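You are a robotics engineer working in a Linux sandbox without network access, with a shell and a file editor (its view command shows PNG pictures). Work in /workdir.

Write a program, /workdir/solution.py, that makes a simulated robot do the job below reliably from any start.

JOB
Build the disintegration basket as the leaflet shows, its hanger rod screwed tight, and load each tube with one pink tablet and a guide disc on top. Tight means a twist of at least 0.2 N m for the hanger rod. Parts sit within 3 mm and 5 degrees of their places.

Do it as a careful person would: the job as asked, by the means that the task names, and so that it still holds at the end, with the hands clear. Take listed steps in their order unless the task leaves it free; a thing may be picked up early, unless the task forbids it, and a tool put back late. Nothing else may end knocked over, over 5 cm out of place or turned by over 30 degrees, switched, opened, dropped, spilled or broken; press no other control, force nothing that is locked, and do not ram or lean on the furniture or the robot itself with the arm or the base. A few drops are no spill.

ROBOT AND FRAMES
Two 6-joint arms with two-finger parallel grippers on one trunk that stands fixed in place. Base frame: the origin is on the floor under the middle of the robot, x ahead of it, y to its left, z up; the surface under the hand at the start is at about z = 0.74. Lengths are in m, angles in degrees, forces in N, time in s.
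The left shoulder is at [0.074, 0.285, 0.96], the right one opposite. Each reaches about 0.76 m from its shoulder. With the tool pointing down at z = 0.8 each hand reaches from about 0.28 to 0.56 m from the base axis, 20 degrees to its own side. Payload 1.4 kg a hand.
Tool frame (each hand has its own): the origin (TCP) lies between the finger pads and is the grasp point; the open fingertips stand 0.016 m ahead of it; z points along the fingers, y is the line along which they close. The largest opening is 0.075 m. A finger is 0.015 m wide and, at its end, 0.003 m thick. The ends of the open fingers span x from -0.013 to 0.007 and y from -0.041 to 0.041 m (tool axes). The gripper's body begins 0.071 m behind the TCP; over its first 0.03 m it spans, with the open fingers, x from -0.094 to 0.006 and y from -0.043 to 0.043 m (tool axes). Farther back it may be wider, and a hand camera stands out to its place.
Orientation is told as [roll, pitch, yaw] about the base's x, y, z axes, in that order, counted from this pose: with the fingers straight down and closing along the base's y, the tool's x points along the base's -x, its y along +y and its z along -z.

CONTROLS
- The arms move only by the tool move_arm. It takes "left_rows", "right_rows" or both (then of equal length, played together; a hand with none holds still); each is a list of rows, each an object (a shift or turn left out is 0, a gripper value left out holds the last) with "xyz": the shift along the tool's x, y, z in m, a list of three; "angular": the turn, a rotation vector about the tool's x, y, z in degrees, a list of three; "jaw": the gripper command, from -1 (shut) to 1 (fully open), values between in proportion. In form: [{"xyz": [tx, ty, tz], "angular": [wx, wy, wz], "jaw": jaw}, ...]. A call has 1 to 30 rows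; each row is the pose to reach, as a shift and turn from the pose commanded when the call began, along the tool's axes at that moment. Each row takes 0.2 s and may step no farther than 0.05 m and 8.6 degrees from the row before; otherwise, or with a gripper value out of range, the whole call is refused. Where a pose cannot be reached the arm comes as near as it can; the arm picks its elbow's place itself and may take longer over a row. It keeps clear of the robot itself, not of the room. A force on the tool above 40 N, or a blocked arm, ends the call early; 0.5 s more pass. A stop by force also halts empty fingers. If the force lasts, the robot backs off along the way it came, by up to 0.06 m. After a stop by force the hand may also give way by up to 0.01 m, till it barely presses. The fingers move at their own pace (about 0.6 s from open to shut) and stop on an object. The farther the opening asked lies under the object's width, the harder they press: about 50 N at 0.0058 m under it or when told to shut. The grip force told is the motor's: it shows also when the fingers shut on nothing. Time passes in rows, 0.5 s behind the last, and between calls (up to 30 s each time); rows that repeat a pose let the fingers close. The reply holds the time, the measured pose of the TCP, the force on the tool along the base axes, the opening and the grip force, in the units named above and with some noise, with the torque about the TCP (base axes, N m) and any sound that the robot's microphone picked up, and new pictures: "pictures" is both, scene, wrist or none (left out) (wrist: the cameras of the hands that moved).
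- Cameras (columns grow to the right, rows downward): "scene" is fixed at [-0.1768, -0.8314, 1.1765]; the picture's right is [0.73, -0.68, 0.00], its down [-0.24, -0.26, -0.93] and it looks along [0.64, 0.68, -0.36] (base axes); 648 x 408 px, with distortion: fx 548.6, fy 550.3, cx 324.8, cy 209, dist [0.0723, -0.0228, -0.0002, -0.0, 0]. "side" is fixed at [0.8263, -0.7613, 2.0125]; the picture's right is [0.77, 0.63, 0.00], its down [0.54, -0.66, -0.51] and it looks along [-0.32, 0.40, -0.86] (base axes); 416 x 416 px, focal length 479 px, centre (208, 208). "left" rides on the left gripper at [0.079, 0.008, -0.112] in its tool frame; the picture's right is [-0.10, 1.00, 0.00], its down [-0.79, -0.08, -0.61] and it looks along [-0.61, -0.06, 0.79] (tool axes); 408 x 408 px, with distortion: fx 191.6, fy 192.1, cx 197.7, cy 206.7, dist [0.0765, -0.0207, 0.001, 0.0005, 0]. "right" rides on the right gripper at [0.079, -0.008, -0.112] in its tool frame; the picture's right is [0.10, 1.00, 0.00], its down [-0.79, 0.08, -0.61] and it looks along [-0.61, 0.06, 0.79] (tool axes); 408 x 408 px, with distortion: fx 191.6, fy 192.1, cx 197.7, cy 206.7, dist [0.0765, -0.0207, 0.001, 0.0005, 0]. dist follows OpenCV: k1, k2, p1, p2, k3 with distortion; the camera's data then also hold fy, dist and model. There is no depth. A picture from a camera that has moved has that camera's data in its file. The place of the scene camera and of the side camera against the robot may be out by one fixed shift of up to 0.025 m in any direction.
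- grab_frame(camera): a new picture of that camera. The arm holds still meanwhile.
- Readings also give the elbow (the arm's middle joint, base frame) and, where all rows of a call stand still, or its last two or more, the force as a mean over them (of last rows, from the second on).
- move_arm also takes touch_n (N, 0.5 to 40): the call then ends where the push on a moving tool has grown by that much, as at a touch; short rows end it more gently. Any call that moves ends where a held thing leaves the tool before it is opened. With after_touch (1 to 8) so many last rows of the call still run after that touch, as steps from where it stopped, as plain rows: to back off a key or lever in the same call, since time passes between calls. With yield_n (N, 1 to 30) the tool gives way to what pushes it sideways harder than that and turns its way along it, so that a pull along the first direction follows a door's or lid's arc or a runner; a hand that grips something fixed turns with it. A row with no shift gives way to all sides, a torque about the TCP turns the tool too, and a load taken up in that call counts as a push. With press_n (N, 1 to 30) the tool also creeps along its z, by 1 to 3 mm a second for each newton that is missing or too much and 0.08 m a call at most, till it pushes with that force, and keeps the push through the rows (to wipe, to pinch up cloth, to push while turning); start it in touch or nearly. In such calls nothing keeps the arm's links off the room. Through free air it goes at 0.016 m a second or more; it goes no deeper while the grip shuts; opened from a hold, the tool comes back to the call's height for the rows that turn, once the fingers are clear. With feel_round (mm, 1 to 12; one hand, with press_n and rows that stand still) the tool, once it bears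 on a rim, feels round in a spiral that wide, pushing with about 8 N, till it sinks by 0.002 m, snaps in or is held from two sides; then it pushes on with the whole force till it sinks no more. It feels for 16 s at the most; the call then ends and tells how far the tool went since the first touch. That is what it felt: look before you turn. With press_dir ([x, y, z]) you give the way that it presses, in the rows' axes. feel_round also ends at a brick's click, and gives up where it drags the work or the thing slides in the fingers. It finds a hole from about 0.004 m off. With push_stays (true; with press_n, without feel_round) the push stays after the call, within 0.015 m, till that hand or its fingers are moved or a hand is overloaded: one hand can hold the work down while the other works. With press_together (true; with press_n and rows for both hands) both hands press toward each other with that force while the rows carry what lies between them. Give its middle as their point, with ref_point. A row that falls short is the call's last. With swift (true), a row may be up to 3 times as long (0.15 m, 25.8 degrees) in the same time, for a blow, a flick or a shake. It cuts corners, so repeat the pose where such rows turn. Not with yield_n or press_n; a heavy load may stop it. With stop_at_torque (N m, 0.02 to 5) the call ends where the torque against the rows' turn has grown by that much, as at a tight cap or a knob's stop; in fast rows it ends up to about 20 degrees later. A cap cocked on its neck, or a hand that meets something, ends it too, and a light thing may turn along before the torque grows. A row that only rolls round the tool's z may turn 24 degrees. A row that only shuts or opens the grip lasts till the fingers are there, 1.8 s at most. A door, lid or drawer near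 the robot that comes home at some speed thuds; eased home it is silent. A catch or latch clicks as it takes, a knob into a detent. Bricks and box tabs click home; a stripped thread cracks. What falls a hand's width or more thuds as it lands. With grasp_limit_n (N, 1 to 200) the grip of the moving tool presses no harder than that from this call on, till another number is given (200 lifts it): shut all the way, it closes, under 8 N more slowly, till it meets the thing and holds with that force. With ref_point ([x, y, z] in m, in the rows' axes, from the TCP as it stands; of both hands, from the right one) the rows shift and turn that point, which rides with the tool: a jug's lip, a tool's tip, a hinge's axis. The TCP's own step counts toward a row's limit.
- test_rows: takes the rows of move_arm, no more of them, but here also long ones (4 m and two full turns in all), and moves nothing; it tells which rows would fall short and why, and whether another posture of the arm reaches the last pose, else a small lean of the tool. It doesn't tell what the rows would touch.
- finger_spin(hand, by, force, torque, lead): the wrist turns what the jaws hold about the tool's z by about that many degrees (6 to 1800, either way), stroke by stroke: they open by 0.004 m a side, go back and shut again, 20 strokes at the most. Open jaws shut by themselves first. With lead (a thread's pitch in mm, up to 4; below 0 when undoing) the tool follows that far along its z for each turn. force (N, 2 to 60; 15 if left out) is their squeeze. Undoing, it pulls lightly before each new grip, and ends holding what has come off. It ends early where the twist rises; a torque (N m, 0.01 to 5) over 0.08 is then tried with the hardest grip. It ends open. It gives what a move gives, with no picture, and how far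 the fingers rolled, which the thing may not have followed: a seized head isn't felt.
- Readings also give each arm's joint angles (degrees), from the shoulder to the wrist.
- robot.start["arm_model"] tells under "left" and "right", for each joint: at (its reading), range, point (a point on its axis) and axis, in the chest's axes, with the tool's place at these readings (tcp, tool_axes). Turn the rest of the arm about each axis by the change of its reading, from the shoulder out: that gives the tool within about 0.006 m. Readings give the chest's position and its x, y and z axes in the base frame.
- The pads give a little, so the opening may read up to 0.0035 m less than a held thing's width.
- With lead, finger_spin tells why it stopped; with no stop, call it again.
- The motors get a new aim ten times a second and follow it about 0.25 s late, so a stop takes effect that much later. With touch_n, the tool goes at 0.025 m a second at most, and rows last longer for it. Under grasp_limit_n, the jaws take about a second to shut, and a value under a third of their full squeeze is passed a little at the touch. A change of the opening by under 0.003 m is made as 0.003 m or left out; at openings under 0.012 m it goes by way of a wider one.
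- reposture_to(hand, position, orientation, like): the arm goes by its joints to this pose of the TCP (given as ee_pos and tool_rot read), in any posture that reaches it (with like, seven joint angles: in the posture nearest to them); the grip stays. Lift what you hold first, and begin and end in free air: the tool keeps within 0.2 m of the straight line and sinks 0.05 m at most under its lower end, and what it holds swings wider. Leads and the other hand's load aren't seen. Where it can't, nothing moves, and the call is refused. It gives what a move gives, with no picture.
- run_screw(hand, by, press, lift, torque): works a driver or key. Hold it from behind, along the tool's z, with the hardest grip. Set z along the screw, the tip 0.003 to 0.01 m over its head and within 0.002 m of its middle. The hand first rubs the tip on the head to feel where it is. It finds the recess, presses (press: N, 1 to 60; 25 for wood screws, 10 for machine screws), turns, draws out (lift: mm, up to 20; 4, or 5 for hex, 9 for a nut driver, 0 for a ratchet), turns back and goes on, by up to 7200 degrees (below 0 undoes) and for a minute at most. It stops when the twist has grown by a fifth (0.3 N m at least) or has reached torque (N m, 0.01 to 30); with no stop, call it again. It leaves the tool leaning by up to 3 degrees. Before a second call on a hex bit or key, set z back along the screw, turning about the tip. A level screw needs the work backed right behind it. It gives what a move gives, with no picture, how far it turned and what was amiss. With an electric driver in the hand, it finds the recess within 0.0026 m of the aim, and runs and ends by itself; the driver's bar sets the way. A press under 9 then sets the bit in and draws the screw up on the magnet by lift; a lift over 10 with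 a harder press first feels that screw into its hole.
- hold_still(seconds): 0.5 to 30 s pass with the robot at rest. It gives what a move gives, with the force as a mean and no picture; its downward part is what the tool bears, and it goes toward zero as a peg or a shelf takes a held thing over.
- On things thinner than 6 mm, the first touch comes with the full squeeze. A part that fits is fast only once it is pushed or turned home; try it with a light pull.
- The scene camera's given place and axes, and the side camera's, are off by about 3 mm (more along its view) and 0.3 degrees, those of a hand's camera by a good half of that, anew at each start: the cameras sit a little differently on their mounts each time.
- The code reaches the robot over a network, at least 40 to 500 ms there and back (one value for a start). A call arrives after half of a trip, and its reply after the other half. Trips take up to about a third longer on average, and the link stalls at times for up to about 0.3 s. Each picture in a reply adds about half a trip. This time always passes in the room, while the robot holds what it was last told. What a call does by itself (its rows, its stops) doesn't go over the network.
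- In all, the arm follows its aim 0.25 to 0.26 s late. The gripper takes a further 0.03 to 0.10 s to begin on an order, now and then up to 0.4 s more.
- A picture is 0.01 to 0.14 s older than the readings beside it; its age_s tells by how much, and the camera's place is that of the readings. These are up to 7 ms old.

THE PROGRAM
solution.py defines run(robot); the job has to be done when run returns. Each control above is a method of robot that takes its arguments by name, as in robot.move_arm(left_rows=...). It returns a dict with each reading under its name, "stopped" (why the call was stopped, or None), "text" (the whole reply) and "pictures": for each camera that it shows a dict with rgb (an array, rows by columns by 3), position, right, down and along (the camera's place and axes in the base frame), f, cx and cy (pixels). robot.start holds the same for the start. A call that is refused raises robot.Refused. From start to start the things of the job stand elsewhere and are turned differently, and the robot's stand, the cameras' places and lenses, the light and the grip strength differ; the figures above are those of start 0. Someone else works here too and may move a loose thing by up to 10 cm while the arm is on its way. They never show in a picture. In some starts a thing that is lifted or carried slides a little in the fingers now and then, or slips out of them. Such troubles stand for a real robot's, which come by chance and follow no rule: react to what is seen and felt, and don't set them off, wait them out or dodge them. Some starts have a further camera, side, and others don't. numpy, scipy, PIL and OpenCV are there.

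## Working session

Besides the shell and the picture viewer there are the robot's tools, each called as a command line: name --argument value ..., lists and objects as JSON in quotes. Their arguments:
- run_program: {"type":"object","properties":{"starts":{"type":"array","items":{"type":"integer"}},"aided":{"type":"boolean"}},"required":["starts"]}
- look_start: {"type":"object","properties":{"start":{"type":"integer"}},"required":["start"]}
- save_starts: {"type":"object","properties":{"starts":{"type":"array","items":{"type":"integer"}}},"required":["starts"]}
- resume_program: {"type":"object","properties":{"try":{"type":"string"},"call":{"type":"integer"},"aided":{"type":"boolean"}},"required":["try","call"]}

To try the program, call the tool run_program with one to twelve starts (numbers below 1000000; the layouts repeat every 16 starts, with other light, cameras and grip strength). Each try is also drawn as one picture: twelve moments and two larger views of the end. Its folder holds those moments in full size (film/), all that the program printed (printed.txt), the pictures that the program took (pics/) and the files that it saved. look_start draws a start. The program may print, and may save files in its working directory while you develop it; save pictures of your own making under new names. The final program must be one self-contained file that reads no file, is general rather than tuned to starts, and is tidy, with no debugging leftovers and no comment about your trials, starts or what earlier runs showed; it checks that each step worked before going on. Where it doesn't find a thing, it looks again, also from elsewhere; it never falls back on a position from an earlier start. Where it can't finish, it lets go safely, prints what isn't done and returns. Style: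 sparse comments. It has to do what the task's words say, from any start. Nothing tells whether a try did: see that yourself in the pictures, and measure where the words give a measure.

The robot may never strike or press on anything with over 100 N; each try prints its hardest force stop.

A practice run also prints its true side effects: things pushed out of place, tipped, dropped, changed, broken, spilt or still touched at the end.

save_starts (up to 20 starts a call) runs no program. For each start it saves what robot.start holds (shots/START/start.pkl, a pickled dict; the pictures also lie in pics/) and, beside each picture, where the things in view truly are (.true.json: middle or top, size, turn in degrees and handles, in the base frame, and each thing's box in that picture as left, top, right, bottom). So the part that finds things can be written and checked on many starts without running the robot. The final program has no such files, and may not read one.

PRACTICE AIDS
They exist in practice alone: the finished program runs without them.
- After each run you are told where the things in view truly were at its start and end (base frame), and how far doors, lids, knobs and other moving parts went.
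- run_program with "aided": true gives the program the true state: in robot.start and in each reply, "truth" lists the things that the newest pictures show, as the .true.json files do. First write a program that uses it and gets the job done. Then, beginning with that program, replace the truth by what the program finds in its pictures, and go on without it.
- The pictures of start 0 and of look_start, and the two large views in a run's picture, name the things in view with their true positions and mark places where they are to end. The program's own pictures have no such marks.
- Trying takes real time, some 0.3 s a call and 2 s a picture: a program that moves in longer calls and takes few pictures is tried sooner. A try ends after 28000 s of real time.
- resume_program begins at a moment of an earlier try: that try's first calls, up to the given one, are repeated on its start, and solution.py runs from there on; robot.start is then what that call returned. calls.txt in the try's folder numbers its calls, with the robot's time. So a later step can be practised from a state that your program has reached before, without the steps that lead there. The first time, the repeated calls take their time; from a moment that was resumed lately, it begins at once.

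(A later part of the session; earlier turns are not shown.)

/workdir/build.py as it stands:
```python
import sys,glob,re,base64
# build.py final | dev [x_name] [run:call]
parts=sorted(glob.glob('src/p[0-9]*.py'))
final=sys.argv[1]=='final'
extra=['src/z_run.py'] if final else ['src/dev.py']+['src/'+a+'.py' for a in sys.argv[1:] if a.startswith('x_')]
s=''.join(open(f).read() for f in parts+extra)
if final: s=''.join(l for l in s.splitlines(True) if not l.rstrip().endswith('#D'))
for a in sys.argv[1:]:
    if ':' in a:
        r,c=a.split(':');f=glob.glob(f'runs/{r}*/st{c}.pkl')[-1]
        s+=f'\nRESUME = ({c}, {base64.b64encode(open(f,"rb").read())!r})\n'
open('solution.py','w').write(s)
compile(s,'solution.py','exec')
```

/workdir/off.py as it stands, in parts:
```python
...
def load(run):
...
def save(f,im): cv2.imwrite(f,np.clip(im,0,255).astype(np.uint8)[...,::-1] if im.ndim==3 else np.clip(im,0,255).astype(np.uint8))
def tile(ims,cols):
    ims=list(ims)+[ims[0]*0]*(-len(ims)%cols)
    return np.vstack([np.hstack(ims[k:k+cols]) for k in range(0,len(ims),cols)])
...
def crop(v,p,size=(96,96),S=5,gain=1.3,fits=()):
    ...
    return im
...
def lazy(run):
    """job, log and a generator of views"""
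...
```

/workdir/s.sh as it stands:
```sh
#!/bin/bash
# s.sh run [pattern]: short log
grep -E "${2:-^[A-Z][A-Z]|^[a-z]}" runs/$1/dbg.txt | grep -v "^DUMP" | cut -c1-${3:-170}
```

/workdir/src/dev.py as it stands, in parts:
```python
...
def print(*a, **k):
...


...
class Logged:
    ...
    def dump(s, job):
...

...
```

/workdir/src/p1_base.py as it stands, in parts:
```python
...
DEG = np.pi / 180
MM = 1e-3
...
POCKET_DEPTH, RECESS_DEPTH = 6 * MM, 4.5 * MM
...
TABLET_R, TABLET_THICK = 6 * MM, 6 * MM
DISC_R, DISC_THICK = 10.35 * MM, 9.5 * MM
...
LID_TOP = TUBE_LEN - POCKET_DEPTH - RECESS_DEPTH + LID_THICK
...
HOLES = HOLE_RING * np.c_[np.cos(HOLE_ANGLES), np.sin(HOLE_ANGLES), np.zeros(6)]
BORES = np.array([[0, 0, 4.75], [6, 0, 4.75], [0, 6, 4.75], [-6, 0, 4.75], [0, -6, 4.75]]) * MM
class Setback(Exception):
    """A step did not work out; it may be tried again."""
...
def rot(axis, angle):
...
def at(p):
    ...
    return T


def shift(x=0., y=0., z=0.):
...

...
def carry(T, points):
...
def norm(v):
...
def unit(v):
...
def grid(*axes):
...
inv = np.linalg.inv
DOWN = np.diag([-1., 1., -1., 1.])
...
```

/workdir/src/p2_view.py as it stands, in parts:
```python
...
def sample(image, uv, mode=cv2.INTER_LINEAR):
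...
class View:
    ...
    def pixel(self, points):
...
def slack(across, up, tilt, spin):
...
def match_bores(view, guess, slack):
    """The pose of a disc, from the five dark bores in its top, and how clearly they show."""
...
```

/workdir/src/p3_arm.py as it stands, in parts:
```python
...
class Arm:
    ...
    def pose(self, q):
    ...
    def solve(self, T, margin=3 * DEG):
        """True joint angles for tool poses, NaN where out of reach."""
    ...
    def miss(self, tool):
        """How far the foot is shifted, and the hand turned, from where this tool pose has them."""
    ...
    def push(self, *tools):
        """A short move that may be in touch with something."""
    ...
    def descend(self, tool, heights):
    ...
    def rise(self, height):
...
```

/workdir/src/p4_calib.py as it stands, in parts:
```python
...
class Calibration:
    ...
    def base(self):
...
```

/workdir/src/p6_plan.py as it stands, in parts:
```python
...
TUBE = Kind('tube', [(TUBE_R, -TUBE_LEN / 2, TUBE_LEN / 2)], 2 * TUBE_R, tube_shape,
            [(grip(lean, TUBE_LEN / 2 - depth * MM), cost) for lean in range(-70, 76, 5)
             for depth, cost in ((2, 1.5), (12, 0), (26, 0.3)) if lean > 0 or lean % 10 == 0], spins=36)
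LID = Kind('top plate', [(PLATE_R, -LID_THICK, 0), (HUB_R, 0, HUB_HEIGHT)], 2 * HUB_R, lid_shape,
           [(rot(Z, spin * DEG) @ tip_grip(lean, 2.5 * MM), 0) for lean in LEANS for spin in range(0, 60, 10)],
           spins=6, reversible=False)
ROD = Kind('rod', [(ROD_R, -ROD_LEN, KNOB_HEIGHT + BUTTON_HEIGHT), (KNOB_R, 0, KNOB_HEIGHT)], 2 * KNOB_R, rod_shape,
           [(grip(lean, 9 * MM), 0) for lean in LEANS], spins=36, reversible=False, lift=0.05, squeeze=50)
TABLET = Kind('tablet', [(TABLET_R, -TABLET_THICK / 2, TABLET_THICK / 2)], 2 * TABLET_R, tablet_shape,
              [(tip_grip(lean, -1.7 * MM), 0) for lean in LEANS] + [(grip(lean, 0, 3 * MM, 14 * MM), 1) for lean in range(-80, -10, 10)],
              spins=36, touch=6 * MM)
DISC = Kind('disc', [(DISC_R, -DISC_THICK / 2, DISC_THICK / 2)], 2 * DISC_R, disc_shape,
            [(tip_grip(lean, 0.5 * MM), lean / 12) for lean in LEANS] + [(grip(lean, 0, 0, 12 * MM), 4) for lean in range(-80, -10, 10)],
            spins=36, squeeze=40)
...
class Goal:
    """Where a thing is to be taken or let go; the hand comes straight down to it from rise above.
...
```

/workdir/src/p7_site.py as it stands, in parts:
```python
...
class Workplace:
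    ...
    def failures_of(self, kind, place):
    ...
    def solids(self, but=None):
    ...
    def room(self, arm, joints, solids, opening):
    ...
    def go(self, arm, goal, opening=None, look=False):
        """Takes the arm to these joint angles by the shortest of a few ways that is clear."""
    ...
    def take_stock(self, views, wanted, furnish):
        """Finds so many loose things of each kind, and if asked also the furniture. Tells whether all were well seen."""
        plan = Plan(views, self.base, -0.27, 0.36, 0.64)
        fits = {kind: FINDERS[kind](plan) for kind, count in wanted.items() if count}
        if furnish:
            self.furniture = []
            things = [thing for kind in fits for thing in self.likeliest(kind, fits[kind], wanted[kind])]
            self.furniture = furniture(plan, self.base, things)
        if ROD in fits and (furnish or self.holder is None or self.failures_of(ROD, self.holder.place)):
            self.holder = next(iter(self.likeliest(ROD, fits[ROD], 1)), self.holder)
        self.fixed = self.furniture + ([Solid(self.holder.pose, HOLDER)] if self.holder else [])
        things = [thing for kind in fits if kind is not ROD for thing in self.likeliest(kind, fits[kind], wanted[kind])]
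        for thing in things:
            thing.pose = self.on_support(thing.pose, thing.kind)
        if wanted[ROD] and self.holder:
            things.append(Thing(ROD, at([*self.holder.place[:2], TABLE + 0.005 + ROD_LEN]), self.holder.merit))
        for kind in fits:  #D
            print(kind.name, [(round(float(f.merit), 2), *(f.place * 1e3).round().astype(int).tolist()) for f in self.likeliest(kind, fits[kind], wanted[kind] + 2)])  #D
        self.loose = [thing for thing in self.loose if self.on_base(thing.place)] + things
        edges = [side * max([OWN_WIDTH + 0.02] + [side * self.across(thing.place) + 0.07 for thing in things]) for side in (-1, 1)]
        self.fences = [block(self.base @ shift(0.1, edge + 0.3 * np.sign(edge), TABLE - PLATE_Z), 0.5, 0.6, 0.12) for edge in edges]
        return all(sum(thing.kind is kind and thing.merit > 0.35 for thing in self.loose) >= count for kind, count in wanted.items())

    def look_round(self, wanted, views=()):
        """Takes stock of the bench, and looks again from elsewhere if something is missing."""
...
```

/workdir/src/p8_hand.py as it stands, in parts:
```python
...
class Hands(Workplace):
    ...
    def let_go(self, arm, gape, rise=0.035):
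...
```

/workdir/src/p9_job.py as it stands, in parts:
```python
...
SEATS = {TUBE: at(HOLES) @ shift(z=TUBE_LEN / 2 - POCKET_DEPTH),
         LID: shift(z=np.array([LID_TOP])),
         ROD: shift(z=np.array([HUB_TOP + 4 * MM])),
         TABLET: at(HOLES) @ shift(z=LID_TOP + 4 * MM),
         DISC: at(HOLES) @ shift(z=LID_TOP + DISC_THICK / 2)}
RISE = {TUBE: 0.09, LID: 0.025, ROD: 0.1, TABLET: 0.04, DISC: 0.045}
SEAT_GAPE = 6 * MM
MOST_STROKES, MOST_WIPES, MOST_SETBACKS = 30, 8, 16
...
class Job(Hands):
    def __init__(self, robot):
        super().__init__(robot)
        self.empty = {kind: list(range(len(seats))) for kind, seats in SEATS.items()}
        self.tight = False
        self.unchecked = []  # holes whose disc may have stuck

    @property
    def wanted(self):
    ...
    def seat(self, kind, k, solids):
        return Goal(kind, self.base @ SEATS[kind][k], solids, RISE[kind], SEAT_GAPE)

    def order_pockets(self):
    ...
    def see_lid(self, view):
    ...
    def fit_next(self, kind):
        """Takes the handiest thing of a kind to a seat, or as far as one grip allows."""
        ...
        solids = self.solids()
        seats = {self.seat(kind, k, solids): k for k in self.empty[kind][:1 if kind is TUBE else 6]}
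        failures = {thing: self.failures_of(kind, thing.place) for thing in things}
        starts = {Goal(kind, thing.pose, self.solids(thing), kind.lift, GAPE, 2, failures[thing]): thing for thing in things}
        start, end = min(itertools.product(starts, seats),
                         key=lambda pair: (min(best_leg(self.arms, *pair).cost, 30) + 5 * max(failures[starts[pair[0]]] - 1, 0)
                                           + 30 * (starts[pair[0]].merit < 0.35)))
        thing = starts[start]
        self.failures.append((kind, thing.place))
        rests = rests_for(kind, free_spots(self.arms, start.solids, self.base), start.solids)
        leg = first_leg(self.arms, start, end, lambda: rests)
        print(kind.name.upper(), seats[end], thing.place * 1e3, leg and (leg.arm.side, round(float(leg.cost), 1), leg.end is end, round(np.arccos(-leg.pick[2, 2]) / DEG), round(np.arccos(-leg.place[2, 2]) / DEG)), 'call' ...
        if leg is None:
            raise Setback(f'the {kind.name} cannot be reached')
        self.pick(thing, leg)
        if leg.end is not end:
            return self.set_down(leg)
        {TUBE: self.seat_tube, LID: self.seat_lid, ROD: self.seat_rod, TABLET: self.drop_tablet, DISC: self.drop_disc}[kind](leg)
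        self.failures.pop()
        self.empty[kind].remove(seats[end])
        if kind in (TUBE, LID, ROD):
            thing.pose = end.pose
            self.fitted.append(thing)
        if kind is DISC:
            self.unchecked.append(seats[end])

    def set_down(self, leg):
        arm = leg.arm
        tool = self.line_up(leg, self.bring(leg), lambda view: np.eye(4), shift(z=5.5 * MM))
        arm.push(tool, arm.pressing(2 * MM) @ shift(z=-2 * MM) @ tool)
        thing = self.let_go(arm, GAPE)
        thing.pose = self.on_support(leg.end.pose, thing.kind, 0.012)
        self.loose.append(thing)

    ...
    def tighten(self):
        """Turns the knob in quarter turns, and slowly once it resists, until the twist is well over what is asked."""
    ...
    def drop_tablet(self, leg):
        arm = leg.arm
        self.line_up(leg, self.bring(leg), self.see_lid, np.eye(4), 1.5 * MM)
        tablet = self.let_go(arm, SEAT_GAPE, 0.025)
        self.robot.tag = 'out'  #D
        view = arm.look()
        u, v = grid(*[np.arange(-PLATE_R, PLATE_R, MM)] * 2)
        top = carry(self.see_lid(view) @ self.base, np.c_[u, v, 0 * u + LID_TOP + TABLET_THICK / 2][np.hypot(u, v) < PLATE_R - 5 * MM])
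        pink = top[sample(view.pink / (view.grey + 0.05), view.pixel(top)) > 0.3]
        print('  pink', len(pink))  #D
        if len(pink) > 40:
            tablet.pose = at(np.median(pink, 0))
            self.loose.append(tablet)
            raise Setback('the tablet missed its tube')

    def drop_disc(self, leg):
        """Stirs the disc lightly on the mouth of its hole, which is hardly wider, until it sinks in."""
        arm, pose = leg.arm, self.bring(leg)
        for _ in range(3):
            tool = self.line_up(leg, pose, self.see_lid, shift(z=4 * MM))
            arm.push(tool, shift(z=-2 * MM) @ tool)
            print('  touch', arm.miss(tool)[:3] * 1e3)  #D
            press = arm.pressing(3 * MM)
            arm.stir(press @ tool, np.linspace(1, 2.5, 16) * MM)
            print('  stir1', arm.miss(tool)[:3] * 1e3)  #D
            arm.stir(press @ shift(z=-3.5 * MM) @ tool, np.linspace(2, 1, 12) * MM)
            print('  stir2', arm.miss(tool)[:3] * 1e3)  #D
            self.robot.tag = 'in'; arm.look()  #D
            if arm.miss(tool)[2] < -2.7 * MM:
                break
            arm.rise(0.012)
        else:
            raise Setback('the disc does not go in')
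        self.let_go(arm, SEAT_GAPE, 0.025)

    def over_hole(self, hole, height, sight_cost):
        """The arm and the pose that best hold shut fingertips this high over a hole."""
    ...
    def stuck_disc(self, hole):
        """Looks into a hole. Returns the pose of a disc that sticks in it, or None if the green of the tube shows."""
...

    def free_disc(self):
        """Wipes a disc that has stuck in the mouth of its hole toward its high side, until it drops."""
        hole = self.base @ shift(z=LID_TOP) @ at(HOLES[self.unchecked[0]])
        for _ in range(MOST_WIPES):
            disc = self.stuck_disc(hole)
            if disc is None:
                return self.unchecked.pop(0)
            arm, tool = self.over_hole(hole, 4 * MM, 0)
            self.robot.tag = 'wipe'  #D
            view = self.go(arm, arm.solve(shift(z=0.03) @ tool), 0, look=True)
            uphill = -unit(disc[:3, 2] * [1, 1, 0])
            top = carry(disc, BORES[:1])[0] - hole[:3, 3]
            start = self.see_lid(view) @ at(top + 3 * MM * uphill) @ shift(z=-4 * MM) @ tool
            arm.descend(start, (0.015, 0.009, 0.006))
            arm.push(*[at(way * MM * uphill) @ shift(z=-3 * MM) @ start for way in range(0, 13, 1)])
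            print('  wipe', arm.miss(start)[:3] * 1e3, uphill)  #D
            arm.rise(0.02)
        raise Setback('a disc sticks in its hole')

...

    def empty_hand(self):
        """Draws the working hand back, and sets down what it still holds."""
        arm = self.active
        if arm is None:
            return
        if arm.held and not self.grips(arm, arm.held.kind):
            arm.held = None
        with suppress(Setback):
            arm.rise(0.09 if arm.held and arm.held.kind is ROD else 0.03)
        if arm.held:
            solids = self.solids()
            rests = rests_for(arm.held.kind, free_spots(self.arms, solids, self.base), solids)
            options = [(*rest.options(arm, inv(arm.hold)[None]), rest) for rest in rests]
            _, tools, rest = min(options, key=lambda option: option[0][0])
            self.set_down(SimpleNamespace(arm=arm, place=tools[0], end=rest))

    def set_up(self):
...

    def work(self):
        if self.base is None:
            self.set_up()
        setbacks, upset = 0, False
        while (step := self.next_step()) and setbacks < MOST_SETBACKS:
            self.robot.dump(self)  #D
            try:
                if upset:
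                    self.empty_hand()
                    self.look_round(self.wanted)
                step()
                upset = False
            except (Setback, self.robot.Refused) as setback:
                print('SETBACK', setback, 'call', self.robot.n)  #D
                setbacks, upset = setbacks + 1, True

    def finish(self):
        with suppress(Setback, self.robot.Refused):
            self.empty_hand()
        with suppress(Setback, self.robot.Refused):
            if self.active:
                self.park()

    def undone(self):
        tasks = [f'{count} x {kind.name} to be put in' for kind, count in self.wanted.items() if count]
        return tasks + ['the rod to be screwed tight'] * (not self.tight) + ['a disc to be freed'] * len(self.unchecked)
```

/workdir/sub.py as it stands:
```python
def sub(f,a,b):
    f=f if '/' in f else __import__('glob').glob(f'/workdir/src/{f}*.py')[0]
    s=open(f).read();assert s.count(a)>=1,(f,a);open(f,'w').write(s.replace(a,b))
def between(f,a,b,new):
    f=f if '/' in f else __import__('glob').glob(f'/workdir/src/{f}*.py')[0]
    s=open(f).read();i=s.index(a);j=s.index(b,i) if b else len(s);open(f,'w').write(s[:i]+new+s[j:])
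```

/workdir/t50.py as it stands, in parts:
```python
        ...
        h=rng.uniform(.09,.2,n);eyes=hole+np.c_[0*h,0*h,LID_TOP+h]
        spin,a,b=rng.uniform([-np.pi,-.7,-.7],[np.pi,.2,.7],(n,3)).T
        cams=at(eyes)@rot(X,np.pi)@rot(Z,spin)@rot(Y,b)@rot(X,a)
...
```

```bash
cd /workdir && cp -r src src_bak5 && cat > e.py <<'EOF'
from sub import *
sub('p9',"TABLET: at(HOLES) @ shift(z=LID_TOP + 4 * MM),","TABLET: at(HOLES) @ shift(z=LID_TOP + 8 * MM),")
sub('p9',"""        self.unchecked = []  # holes whose disc may have stuck
""","")
sub('p9',"""        return Goal(kind, self.base @ SEATS[kind][k], solids, RISE[kind], SEAT_GAPE)
""","""        pose = self.base @ SEATS[kind][k]
        return Goal(kind, pose, solids, RISE[kind], SEAT_GAPE, failures=self.failures_of(kind, pose[:3, 3]))
""")
sub('p9',"""        self.failures.append((kind, thing.place))
        rests""","""        self.failures.append((kind, thing.place))
        rests""")
between('p9',"        {TUBE: self.seat_tube,","    def set_down",'''        self.failures[-1] = kind, end.pose[:3, 3]
        {TUBE: self.seat_tube, LID: self.seat_lid, ROD: self.seat_rod, TABLET: self.drop_tablet, DISC: self.drop_disc}[kind](leg)
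        if kind in (TUBE, LID, ROD):
            thing.pose = end.pose
            self.fitted.append(thing)
        elif not self.holds(kind, seats[end]):
            raise Setback(f'the {kind.name} has missed its tube')
        self.failures.pop()
        self.empty[kind].remove(seats[end])

''')
between('p9',"        tablet = self.let_go(arm, SEAT_GAPE, 0.025)","    def drop_disc",'''        self.let_go(arm, SEAT_GAPE, 0.025)

''')
between('p9',"    def free_disc(self):","    def empty_hand",'''    def free_disc(self, hole):
        """Wipes a disc that has stuck in the mouth of its hole toward its high side, until it drops."""
        for _ in range(MOST_WIPES):
            disc = self.stuck_disc(hole)
            if disc is None:
                return
            arm, tool = self.over_hole(hole, 4 * MM, 0)
            self.robot.tag = 'wipe'  #D
            view = self.go(arm, arm.solve(shift(z=0.03) @ tool), 0, look=True)
            uphill = -unit(disc[:3, 2] * [1, 1, 0])
            top = carry(disc, BORES[:1])[0] - hole[:3, 3]
            start = self.see_lid(view) @ at(top + 3 * MM * uphill) @ shift(z=-4 * MM) @ tool
            arm.descend(start, (0.015, 0.009, 0.006))
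            arm.push(*[at(way * MM * uphill) @ shift(z=-3 * MM) @ start for way in range(0, 13, 1)])
            print('  wipe', arm.miss(start)[:3] * 1e3, uphill)  #D
            arm.rise(0.02)
        raise Setback('a disc sticks in its hole')

    def shows_tablet(self, hole):
        """Looks straight down a tube. Tells whether the pink of a tablet shows at its bottom."""
        random = np.random.default_rng(len(self.failures))
        height, spin, aside, nod = random.uniform([0.09, -np.pi, -0.7, -0.7], [0.2, np.pi, 0.7, -0.3], (8000, 4)).T
        cameras = hole @ shift(z=height) @ rot(X, np.pi) @ rot(Z, spin) @ rot(Y, aside) @ rot(X, nod)
        options = []
        for arm in self.arms:
            joints = arm.solve(cameras @ inv(arm.mount), 5 * DEG)
            costs = norm(joints - arm.joints) + 15 * height + 3 * (arm is not self.active)
            best = np.argsort(costs)[:min(300, np.isfinite(costs).sum())]
            options += [(costs[k], arm, joints[k]) for k in best[self.room(arm, joints[best], self.solids(), 0) > 0.02]]
        if not options:
            raise Setback('a tube cannot be looked into')
        _, arm, joints = min(options, key=lambda option: option[0])
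        self.robot.tag = 'down'  #D
        view = self.go(arm, joints, 0, look=True)
        u, v = grid(*[np.arange(-10, 11) * MM] * 2)
        bottom = np.c_[u, v, 0 * u - LID_TOP][np.hypot(u, v) <= 10 * MM]
        pink = sample(view.pink / (view.grey + 0.05), view.pixel(carry(self.see_lid(view) @ hole, bottom)))
        print('  DOWN', np.quantile(pink, [0.5, 0.8, 0.9, 1]), (view.eye - hole[:3, 3]) * 1e3, [(t['name'][-6:], t['centre'][2]) for t in arm.reply.get('truth', []) if t['name'][-4:] in ('disc', 'blet') and norm(t['centre'][:2] - hole[:2, 3]) < 0.018])  #D
        return np.quantile(pink, 0.9) > 0.25

    def holds(self, kind, k):
        """Whether a tube holds its tablet, or its disc, which then hides the tablet."""
        hole = self.base @ shift(z=LID_TOP) @ at(HOLES[k])
        if kind is DISC:
            self.free_disc(hole)
        return self.shows_tablet(hole) == (kind is TABLET)

    @property
    def kind(self):
        """The kind of part whose turn it is."""
        return next((kind for kind in SEATS if self.empty[kind] or (kind is ROD and not self.tight)), None)

''')
between('p9',"    def work(self):","    def finish",'''    def recover(self):
        """Finds out anew where things are; a missing tablet or disc may have fallen into a tube."""
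        self.empty_hand()
        self.look_round(self.wanted)
        kind = self.kind
        if kind in (TABLET, DISC):
            missing = self.in_sight(kind) < len(self.empty[kind])
            for k in list(self.empty[kind]):
                if (missing or self.failures_of(kind, (self.base @ SEATS[kind][k])[:3, 3])) and self.holds(kind, k):
                    self.empty[kind].remove(k)

    def work(self):
        if self.base is None:  #D
            self.set_up()
        setbacks, upset = 0, False
        while self.kind and setbacks < MOST_SETBACKS:
            self.robot.dump(self)  #D
            try:
                if upset:
                    self.recover()
                elif self.empty[self.kind]:
                    self.fit_next(self.kind)
                else:
                    self.tighten()
                upset = False
            except (Setback, self.robot.Refused) as setback:
                print('SETBACK', setback, 'call', self.robot.n)  #D
                setbacks, upset = setbacks + 1, True

''')
sub('p9',"""        if self.base is None:  #D
            self.set_up()
""","""        if self.base is None:
            self.set_up()
""")
sub('p9',""" + ['a disc to be freed'] * len(self.unchecked)""","")
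sub('p7',"""        return all(sum(thing.kind is kind and thing.merit > 0.35 for thing in self.loose) >= count for kind, count in wanted.items())
""","""        return all(self.in_sight(kind) >= count for kind, count in wanted.items())

    def in_sight(self, kind):
        return sum(thing.kind is kind and thing.merit > 0.35 for thing in self.loose)
""")
EOF
python3 e.py && python3 build.py dev 030_start49:476 && grep -n "^TABLET\|^STROKE\|DUMP" runs/030_start49/dbg.txt | sed -n 8,50p | cut -c1-100
```

```text
325:DUMP 255
474:DUMP 371
482:STROKE 0 18 0.0248 [0.14, 0.1, 0.09]
486:STROKE 1 18 0.0244 [-0.13, 0.05, 0.1]
490:STROKE 2 18 0.0248 [0.02, -0.01, 0.03]
494:STROKE 3 18 0.0248 [-0.05, 0.07, 0.05]
498:STROKE 4 18 0.0248 [-0.06, 0.07, 0.04]
502:STROKE 5 18 0.0248 [-0.07, 0.07, 0.05]
506:STROKE 6 18 0.0248 [0.01, 0.07, 0.12]
510:STROKE 7 18 0.0248 [-0.09, 0.06, 0.06]
514:STROKE 8 18 0.0248 [0.05, -0.11, 0.1]
518:STROKE 9 18 0.0248 [-0.09, 0.14, 0.02]
522:STROKE 10 18 0.0248 [-0.1, 0.04, 0.08]
526:STROKE 11 18 0.0248 [0.07, -0.15, 0.05]
556:STROKE 12 18 0.025 [0.07, 0.03, 0.23]
560:STROKE 13 18 0.0248 [-0.08, 0.06, 0.04]
564:STROKE 14 18 0.0248 [-0.11, 0.07, 0.04]
568:STROKE 15 18 0.0248 [0.05, -0.09, 0.08]
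578:STROKE 16 7 0.0248 [-0.07, -0.09, 0.37]
580:DUMP 476
581:TABLET 5 [ 364.19 -252.46  749.2 ] ('right', 4.3, True, 20, 20) call 476
606:DUMP 497
607:TABLET 4 [317.17   4.7  743.07] ('left', 4.4, True, 20, 20) call 497
634:DUMP 521
635:TABLET 2 [ 520.26 -242.68  743.16] ('right', 4.8, True, 30, 30) call 521
661:DUMP 543
662:TABLET 0 [ 495.94 -126.43  743.07] ('right', 4.9, True, 20, 20) call 543
688:DUMP 565
689:TABLET 1 [ 257.26 -331.35  743.14] ('right', 5.1, True, 0, 0) call 565
716:DUMP 589
735:TABLET 1 [470.47 -34.98 846.92] ('right', 5.6, True, 30, 30) call 606
740:DUMP 608
778:TABLET 1 [ 333.91 -318.64  749.08] ('right', 5.8, True, 25, 25) call 643
804:DUMP 664
806:DUMP 664
845:DUMP 699
883:DUMP 732
922:DUMP 767
960:DUMP 800
999:DUMP 834
1037:DUMP 869
1075:DUMP 901
1113:DUMP 935
```

resume_program --try "030_start49" --call 476 --aided true

```text
start 49: the program ran to its end; ended at 1754 s after 389 calls; force stops 0; side effects: none; picture: runs/031_start49/film.png
truly, at the start (base frame, m): basket tube middle [0.637, 0.297, 0.779], turned 123.0 degrees; pink test tablet middle [0.325, 0.004, 0.743], turned 130.0 degrees; guide disc middle [0.389, -0.171, 0.759], turned -77.0 degrees; basket tube middle [0.428, 0.116, 0.779], turned 140.0 degrees; pink test tablet middle [0.528, -0.242, 0.743], turned 159.0 degrees; guide disc middle [0.399, -0.216, 0.759], turned -77.0 degrees; basket tube middle [0.596, -0.061, 0.779], turned 158.0 degrees; pink test tablet middle [0.503, -0.126, 0.743], turned 41.0 degrees; guide disc middle [0.41, -0.261, 0.759], turned -77.0 degrees; basket tube middle [0.52, 0.389, 0.779], turned 62.0 degrees; pink test tablet middle [0.373, -0.252, 0.749], turned -6.0 degrees; guide disc middle [0.42, -0.306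, 0.759], turned -77.0 degrees; basket tube middle [0.276, 0.033, 0.779], turned -45.0 degrees; pink test tablet middle [0.266, -0.331, 0.743], turned -142.0 degrees; guide disc middle [0.43, -0.351, 0.759], turned -77.0 degrees; basket tube middle [0.5, 0.103, 0.779], turned -65.0 degrees
truly, at the end (base frame, m): basket tube middle [0.423, -0.025, 0.799], turned 61.0 degrees; pink test tablet middle [0.477, -0.026, 0.763], turned 149.0 degrees; guide disc middle [0.451, 0.02, 0.771], turned -19.0 degrees; basket tube middle [0.477, 0.004, 0.799], turned 126.0 degrees; guide disc middle [0.423, -0.026, 0.771], turned -45.0 degrees; basket tube middle [0.449, -0.041, 0.799], turned 164.0 degrees; pink test tablet middle [0.45, 0.02, 0.763], turned 109.0 degrees; guide disc middle [0.449, -0.041, 0.771], turned -156.0 degrees; basket tube middle [0.476, -0.026, 0.799], turned -30.0 degrees; pink test tablet middle [0.478, 0.006, 0.763], turned 14.0 degrees; guide disc middle [0.423, 0.005, 0.771], turned 62.0 degrees; basket tube middle [0.424, 0.006, 0.799], turned -88.0 degrees; guide disc middle [0.478, 0.004, 0.771], turned -37.0 degrees; basket tube middle [0.451, 0.02, 0.799], turned -75.0 degrees; guide disc middle [0.476, -0.027, 0.771], turned -89.0 degrees; top plate middle [0.45, -0.01, 0.845], turned 149.0 degrees
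undone []
```

```bash
cd /workdir && ./s.sh 031_start49 "^[A-Z][A-Z]|^[a-z]|DOWN|hole" 200; cat > t51.py <<'EOF'
import sys
exec(open('off.py').read())
# t51 run from to: crops of down views
job,V,d=lazy(sys.argv[1]);V=V(int(sys.argv[2]),int(sys.argv[3]),['down'])
ims=[crop(v,np.r_[v.eye[:2],job.base[2,3]+LID_TOP],(70,70),3) for v in V]
save('v/a.png',tile(ims,min(len(ims),6)))
EOF
python3 t51.py 031_start49 0 9999
```

```text
TABLET 5 [ 364.19 -252.46  749.2 ] ('right', 4.1, True, 25, 25) call 476
  DOWN [0.24 0.46 0.47 0.52] [ 0.12 -0.19 97.01] [('tablet', 0.763)]
TABLET 4 [317.17   4.7  743.07] ('left', 4.2, True, 25, 25) call 497
  DOWN [0.2  0.49 0.5  0.59] [ 1.05  1.82 94.12] [('tablet', 0.763)]
TABLET 2 [ 520.26 -242.68  743.16] ('right', 4.4, True, 30, 30) call 519
  DOWN [0.15 0.41 0.42 0.46] [-2.04  0.57 94.1 ] [('tablet', 0.763)]
TABLET 0 [ 495.94 -126.43  743.07] ('right', 4.8, True, 20, 20) call 541
  DOWN [0.26 0.48 0.49 0.53] [-1.04  0.23 91.67] [('tablet', 0.763)]
TABLET 1 [ 257.26 -331.35  743.14] ('right', 5.0, True, 0, 0) call 562
  DOWN [0.23 0.48 0.51 0.54] [-1.6  -1.42 91.72] [('tablet', 0.763)]
TABLET 3 [ 333.6  -318.65  749.24] ('right', 5.7, True, 25, 25) call 588
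  DOWN [0.29 0.47 0.48 0.51] [ 0.05  2.04 93.04] [('tablet', 0.763)]
DISC 1 [ 410.95 -306.7   758.94] ('right', 4.4, True, 0, 0) call 610
  hole 0.015 0.09 13 [ 0.28 -0.26 -1.81] [(0.839, 13)]
  hole 0.183 0.06 32 [ 0.15 -0.78 -2.04] [(0.771, 0)]
  DOWN [0.   0.01 0.01 0.03] [-1.66 -1.59 88.51] [('e disc', 0.771), ('tablet', 0.763)]
DISC 3 [ 400.93 -261.67  758.82] ('right', 4.7, True, 0, 0) call 660
  hole 0.16 0.01 56 [ 0.3  -0.97 -2.08] [(0.771, 0)]
  DOWN [0.02 0.03 0.04 0.08] [-1.28 -2.   89.45] [('e disc', 0.771), ('tablet', 0.763)]
DISC 5 [ 420.39 -350.62  758.94] ('right', 5.3, True, 20, 20) call 692
  hole 0.113 0.02 44 [-1.13  0.66 -1.04] [(0.771, 0)]
  DOWN [0.02 0.03 0.04 0.06] [-0.42  0.98 96.99] [('tablet', 0.763), ('e disc', 0.771)]
DISC 2 [ 391.06 -216.7   758.79] ('right', 5.7, True, 15, 15) call 739
  hole 0.088 0.03 53 [-0.44  0.98 -1.22] [(0.771, 0)]
  DOWN [0.02 0.02 0.03 0.04] [-0.01  0.25 96.04] [('tablet', 0.763), ('e disc', 0.771)]
DISC 0 [ 381.16 -171.5   758.75] ('right', 5.8, True, 15, 15) call 779
  hole 0.104 0.04 18 [-1.33 -0.76 -4.64] [(0.771, 0)]
  DOWN [0.02 0.03 0.03 0.05] [-0.34 -2.15 87.34] [('e disc', 0.771), ('tablet', 0.763)]
DISC 4 [ 431.31 -396.42  758.86] ('right', 5.8, True, 15, 15) call 827
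  hole 0.132 0.03 41 [ 0.46 -0.73 -1.04] []
  DOWN [-0.    0.    0.01  0.03] [-1.7   0.29 92.65] [('tablet', 0.763)]
```

View /workdir/v/a.png

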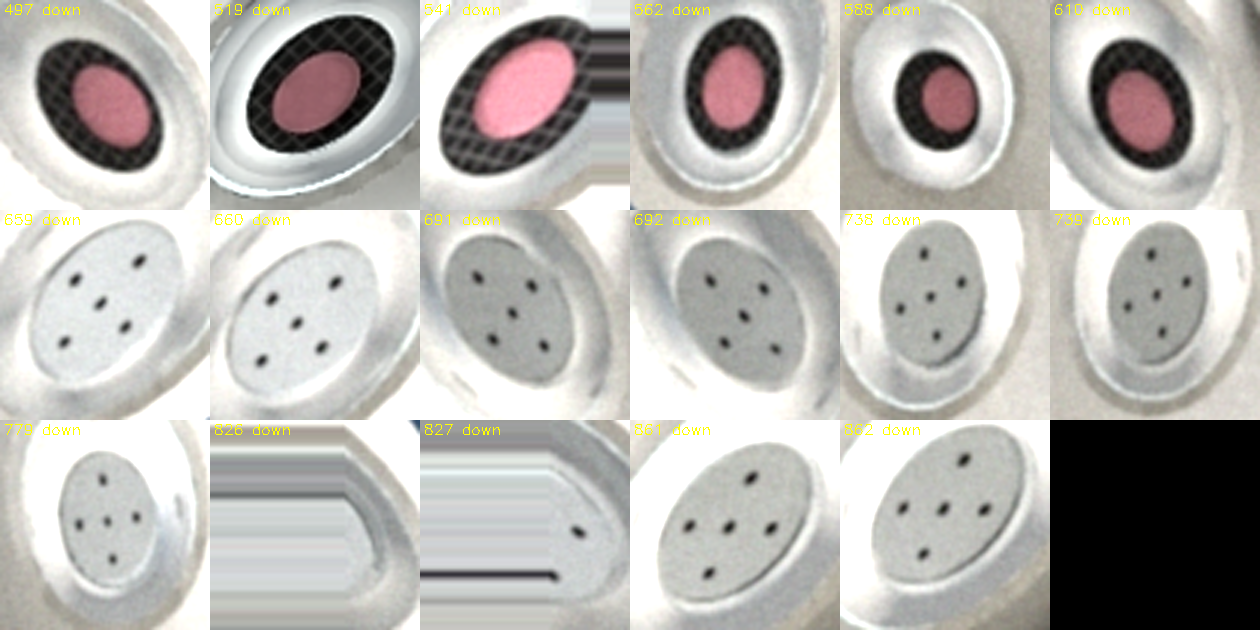

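```bash
cd /workdir && cat > t52.py <<'EOF'
import sys
exec(open('off.py').read())
job,V,d=lazy('031_start49');V=V(0,9999,['down'])
for v in V:
    holes=job.base@shift(z=LID_TOP)@at(HOLES);hole=min(holes,key=lambda h:norm((h[:3,3]-v.eye)[:2]))
    seen=job.see_lid(v)@hole
    z=-LID_TOP-POCKET_DEPTH+TABLET_THICK+DISC_THICK/2
    pose,cl=match_bores(v,seen@shift(z=z),np.diag(slack(1,3,3,.01)))
    a=v.arm
    print(v.i,round(cl,3),(pose-seen@shift(z=z))[:3,3]*1e3,v.pixel(hole[None,:3,3])[0]-v.centre, v.reading/DEG)
print(z+LID_TOP+job.base[2,3])
EOF
python3 t52.py | grep -v "top plate"; sed -e 's/\[-np.pi,-.7,-.7\],\[np.pi,.2,.7\]/[-np.pi,-.6,-.5],[np.pi,-.3,.5]/; s/n=20000/n=8000/' t50.py > t50b.py; python3 t50b.py
```

```text
497 0.013 [-1.08  0.75  3.8 ] [-133.73 -153.8 ] [ 22.22  58.78  55.24  40.03 -11.83  72.25]
519 0.35 [ 0.85  0.83 10.66] [ 167.21 -143.3 ] [-25.46  63.95  47.57  36.11  19.94 -69.61]
541 0.01 [-0.94  3.5  -0.37] [ 179.75 -177.35] [ 51.82  49.44  72.19  28.48  20.4  -50.45]
562 0.011 [1.44 0.5  8.59] [  28.62 -168.59] [ 53.33  65.95  37.59  68.56   0.22 -68.84]
588 0.021 [ 1.66 -1.57 -1.62] [ -36.09 -118.37] [ 56.4   51.37  70.27  64.92   7.28 -87.98]
610 0.018 [ 0.73  0.71 10.7 ] [ -73.27 -157.71] [20.2  58.59 53.29 54.82 -7.85 59.36]
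659 0.593 [-0.11 -0.04  0.93] [ 155.82 -175.45] [ 52.71  64.04  43.03  49.25  21.6  -41.6 ]
660 0.617 [-0.37 -0.11  0.86] [ 143.89 -156.74] [ 52.67  63.63  45.73  47.63  21.69 -42.25]
691 0.574 [-0.43  0.32 -0.92] [-114.7  -162.03] [ 22.    69.6   32.97  61.32 -17.7   44.14]
692 0.552 [-0.1   0.51 -0.26] [-106.08 -157.7 ] [ 21.71  68.18  36.61  59.03 -18.49  43.97]
738 0.509 [ 1.41 -1.47  0.89] [  21.93 -169.88] [ 50.04  67.33  35.75  69.11  -0.33 -72.15]
739 0.458 [ 1.06 -0.83 -0.05] [  33.45 -170.96] [ 49.97  68.56  31.2   71.88  -0.34 -72.29]
779 0.444 [-0.41 -0.96 -1.99] [ -21.81 -167.02] [ 52.31  53.52  60.4   69.54  -3.14 -72.69]
826 0.027 [ 0.44 -0.37  4.46] [-219.16 -141.78] [ 26.61  71.6   33.2   45.81 -29.49  56.36]
827 0.028 [ 0.25 -0.72  0.01] [-196.61 -137.19] [ 26.33  70.81  37.15  43.17 -30.19  55.93]
861 0.658 [-1.18 -1.67 -0.64] [ 151.28 -161.49] [ 46.    66.21  39.8   47.65  18.34 -48.51]
862 0.595 [-0.83 -1.88  0.56] [ 151.79 -167.58] [ 46.32  68.02  36.47  49.81  19.41 -48.2 ]
0.77075
0 [20, 652] [42, 902] [15, 997] [0, 729] [0, 459] [0, 425]
1 [1136, 833] [1250, 1083] [1065, 1183] [726, 1136] [632, 792] [811, 676]
2 [946, 747] [1103, 980] [966, 1114] [651, 1084] [554, 746] [674, 628]
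3 [886, 1375] [967, 1723] [682, 1735] [445, 1551] [408, 1216] [588, 1153]
4 [1404, 0] [1558, 0] [1531, 0] [1315, 0] [1066, 0] [1124, 0]
5 [130, 333] [276, 541] [161, 576] [45, 430] [10, 215] [20, 201]
6 [767, 282] [919, 485] [768, 641] [509, 540] [435, 287] [551, 186]
7 [910, 1] [1077, 64] [935, 155] [728, 85] [622, 11] [753, 0]
8 [389, 827] [542, 1101] [364, 1179] [177, 1001] [100, 674] [198, 615]
9 [172, 1074] [268, 1368] [126, 1444] [40, 1295] [10, 947] [46, 858]
10 [1052, 727] [1180, 936] [1026, 1038] [693, 964] [598, 649] [755, 576]
11 [238, 803] [373, 1080] [246, 1211] [106, 1056] [42, 717] [99, 611]
12 [461, 1413] [629, 1669] [437, 1746] [241, 1684] [141, 1362] [227, 1229]
13 [496, 1] [692, 65] [567, 123] [363, 44] [280, 2] [344, 0]
14 [1372, 595] [1479, 821] [1372, 993] [1036, 887] [876, 571] [1082, 483]
15 [0, 22] [8, 92] [39, 247] [3, 275] [0, 113] [0, 28]
```

```bash
cd /workdir && cat > t53.py <<'EOF'
import sys
exec(open('off.py').read())
d=_pickle.load(open(glob.glob(f'/workdir/runs/{sys.argv[1]}*/log.pkl')[-1],'rb'))
for i,(n,kw,rep) in enumerate(d['log']):
    c=i+d['first']
    if int(sys.argv[2])<=c<=int(sys.argv[3]):
        side='left' if 'left_rows' in kw else 'right'
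        print(c,n,kw.get('tag'),len(kw.get(side+'_rows',[])),rep.get('time'),np.array(rep.get(side+'_ee_pos',[0]))*1e3,rep.get(side+'_joint angles'),rep.get(side+'_wrist_force'),rep.get('stopped'),[k for k in rep if not k.startswith(('left','right','chest','time','text','stopped','pictures','truth'))])
        if len(sys.argv)>4: print(kw.get(side+'_rows',[0])[-1], rep['text'][:int(sys.argv[4])])
EOF
python3 t53.py 031_start49 657 660 ; python3 t53.py 031_start49 737 739 300
```

```text
657 move_arm wipe 4 1342.5 [417.5  -0.7 882.2] [40.0, 46.4, 0.0, 60.8, 61.7, 90.0, -0.9] [8.9, 7.6, 1.3] None []
658 move_arm check 5 1344.5 [423.9   6.4 892.1] [40.3, 49.3, 0.0, 53.5, 66.0, 90.3, -1.2] [-1.6, 0.9, -0.4] None []
659 move_arm down 15 1348.8 [475.   97.8 848.9] [52.6, 64.5, 0.0, 42.1, 49.7, 111.5, -41.7] [-0.7, -2.7, 0.5] None []
660 move_arm down 5 1350.8 [473.5  94.1 840.3] [52.6, 64.1, 0.0, 44.8, 48.1, 111.6, -42.4] [-0.3, 0.0, -0.2] None []
737 move_arm check 5 1501.6 [476.9   5.1 887.4] [35.1, 53.8, 0.0, 46.8, 64.6, 76.0, -44.6] [-1.0, 0.3, -0.9] None []
{'xyz': [0.001391385544560697, 0.0014609234530236215, 0.0032774804993453144], 'angular': [-0.05969066278626556, -0.06032770387620715, 0.14099101480701642], 'jaw': -1.0} time: 1501.6
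left_ee_pos: [0.2433, 0.4078, 1.0011]
left_tool_rot: [1.0, -2.4, 29.7]
left_wrist_force: [-0.1, 0.2, 1.3]
left_torque: [-0.01, -0.01, -0.01]
left_width: 0.0
left_finger_force: 28.2
left_joint angles: [-29.7, -5.4, 0.0, 104.6, 78.4, 91.0, 0.0]
left_elbow: [0.056, 0.2969, 1.2231]
right_ee
738 move_arm down 12 1505.2 [436.6  84.6 824.9] [50.0, 68.0, 0.0, 34.3, 69.8, 89.6, -72.3] [-7.2, -7.8, -1.3] None []
{'xyz': [-0.045955896489981996, 0.052428423608810115, 0.08459419167618443], 'angular': [-2.2208877303780707, 14.03446629367272, -41.00933654358404], 'jaw': -1.0} time: 1505.2
left_ee_pos: [0.2433, 0.4078, 1.0011]
left_tool_rot: [1.0, -2.4, 29.7]
left_wrist_force: [0.4, -0.2, 0.4]
left_torque: [0.05, 0.0, 0.0]
left_width: 0.0
left_finger_force: 28.4
left_joint angles: [-29.7, -5.4, 0.0, 104.6, 78.4, 91.0, 0.0]
left_elbow: [0.056, 0.2969, 1.2231]
right_ee_pos:
739 move_arm down 5 1507.2 [439.2  87.  834.1] [49.9, 69.3, 0.0, 29.7, 72.5, 89.6, -72.4] [-0.7, 1.2, -0.2] None []
{'xyz': [7.295330976292425e-05, -0.001709796481376702, -0.0030592726488885558], 'angular': [-0.003389367406049556, -0.2061814873167567, -0.033341542081694604], 'jaw': -1.0} time: 1507.2
left_ee_pos: [0.2433, 0.4078, 1.0011]
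left_tool_rot: [1.0, -2.4, 29.7]
left_wrist_force: [0.4, -0.2, 0.9]
left_torque: [-0.01, -0.04, 0.0]
left_width: 0.0
left_finger_force: 27.9
left_joint angles: [-29.7, -5.4, 0.0, 104.6, 78.4, 91.0, 0.0]
left_elbow: [0.056, 0.2969, 1.2231]
right_ee_p
```

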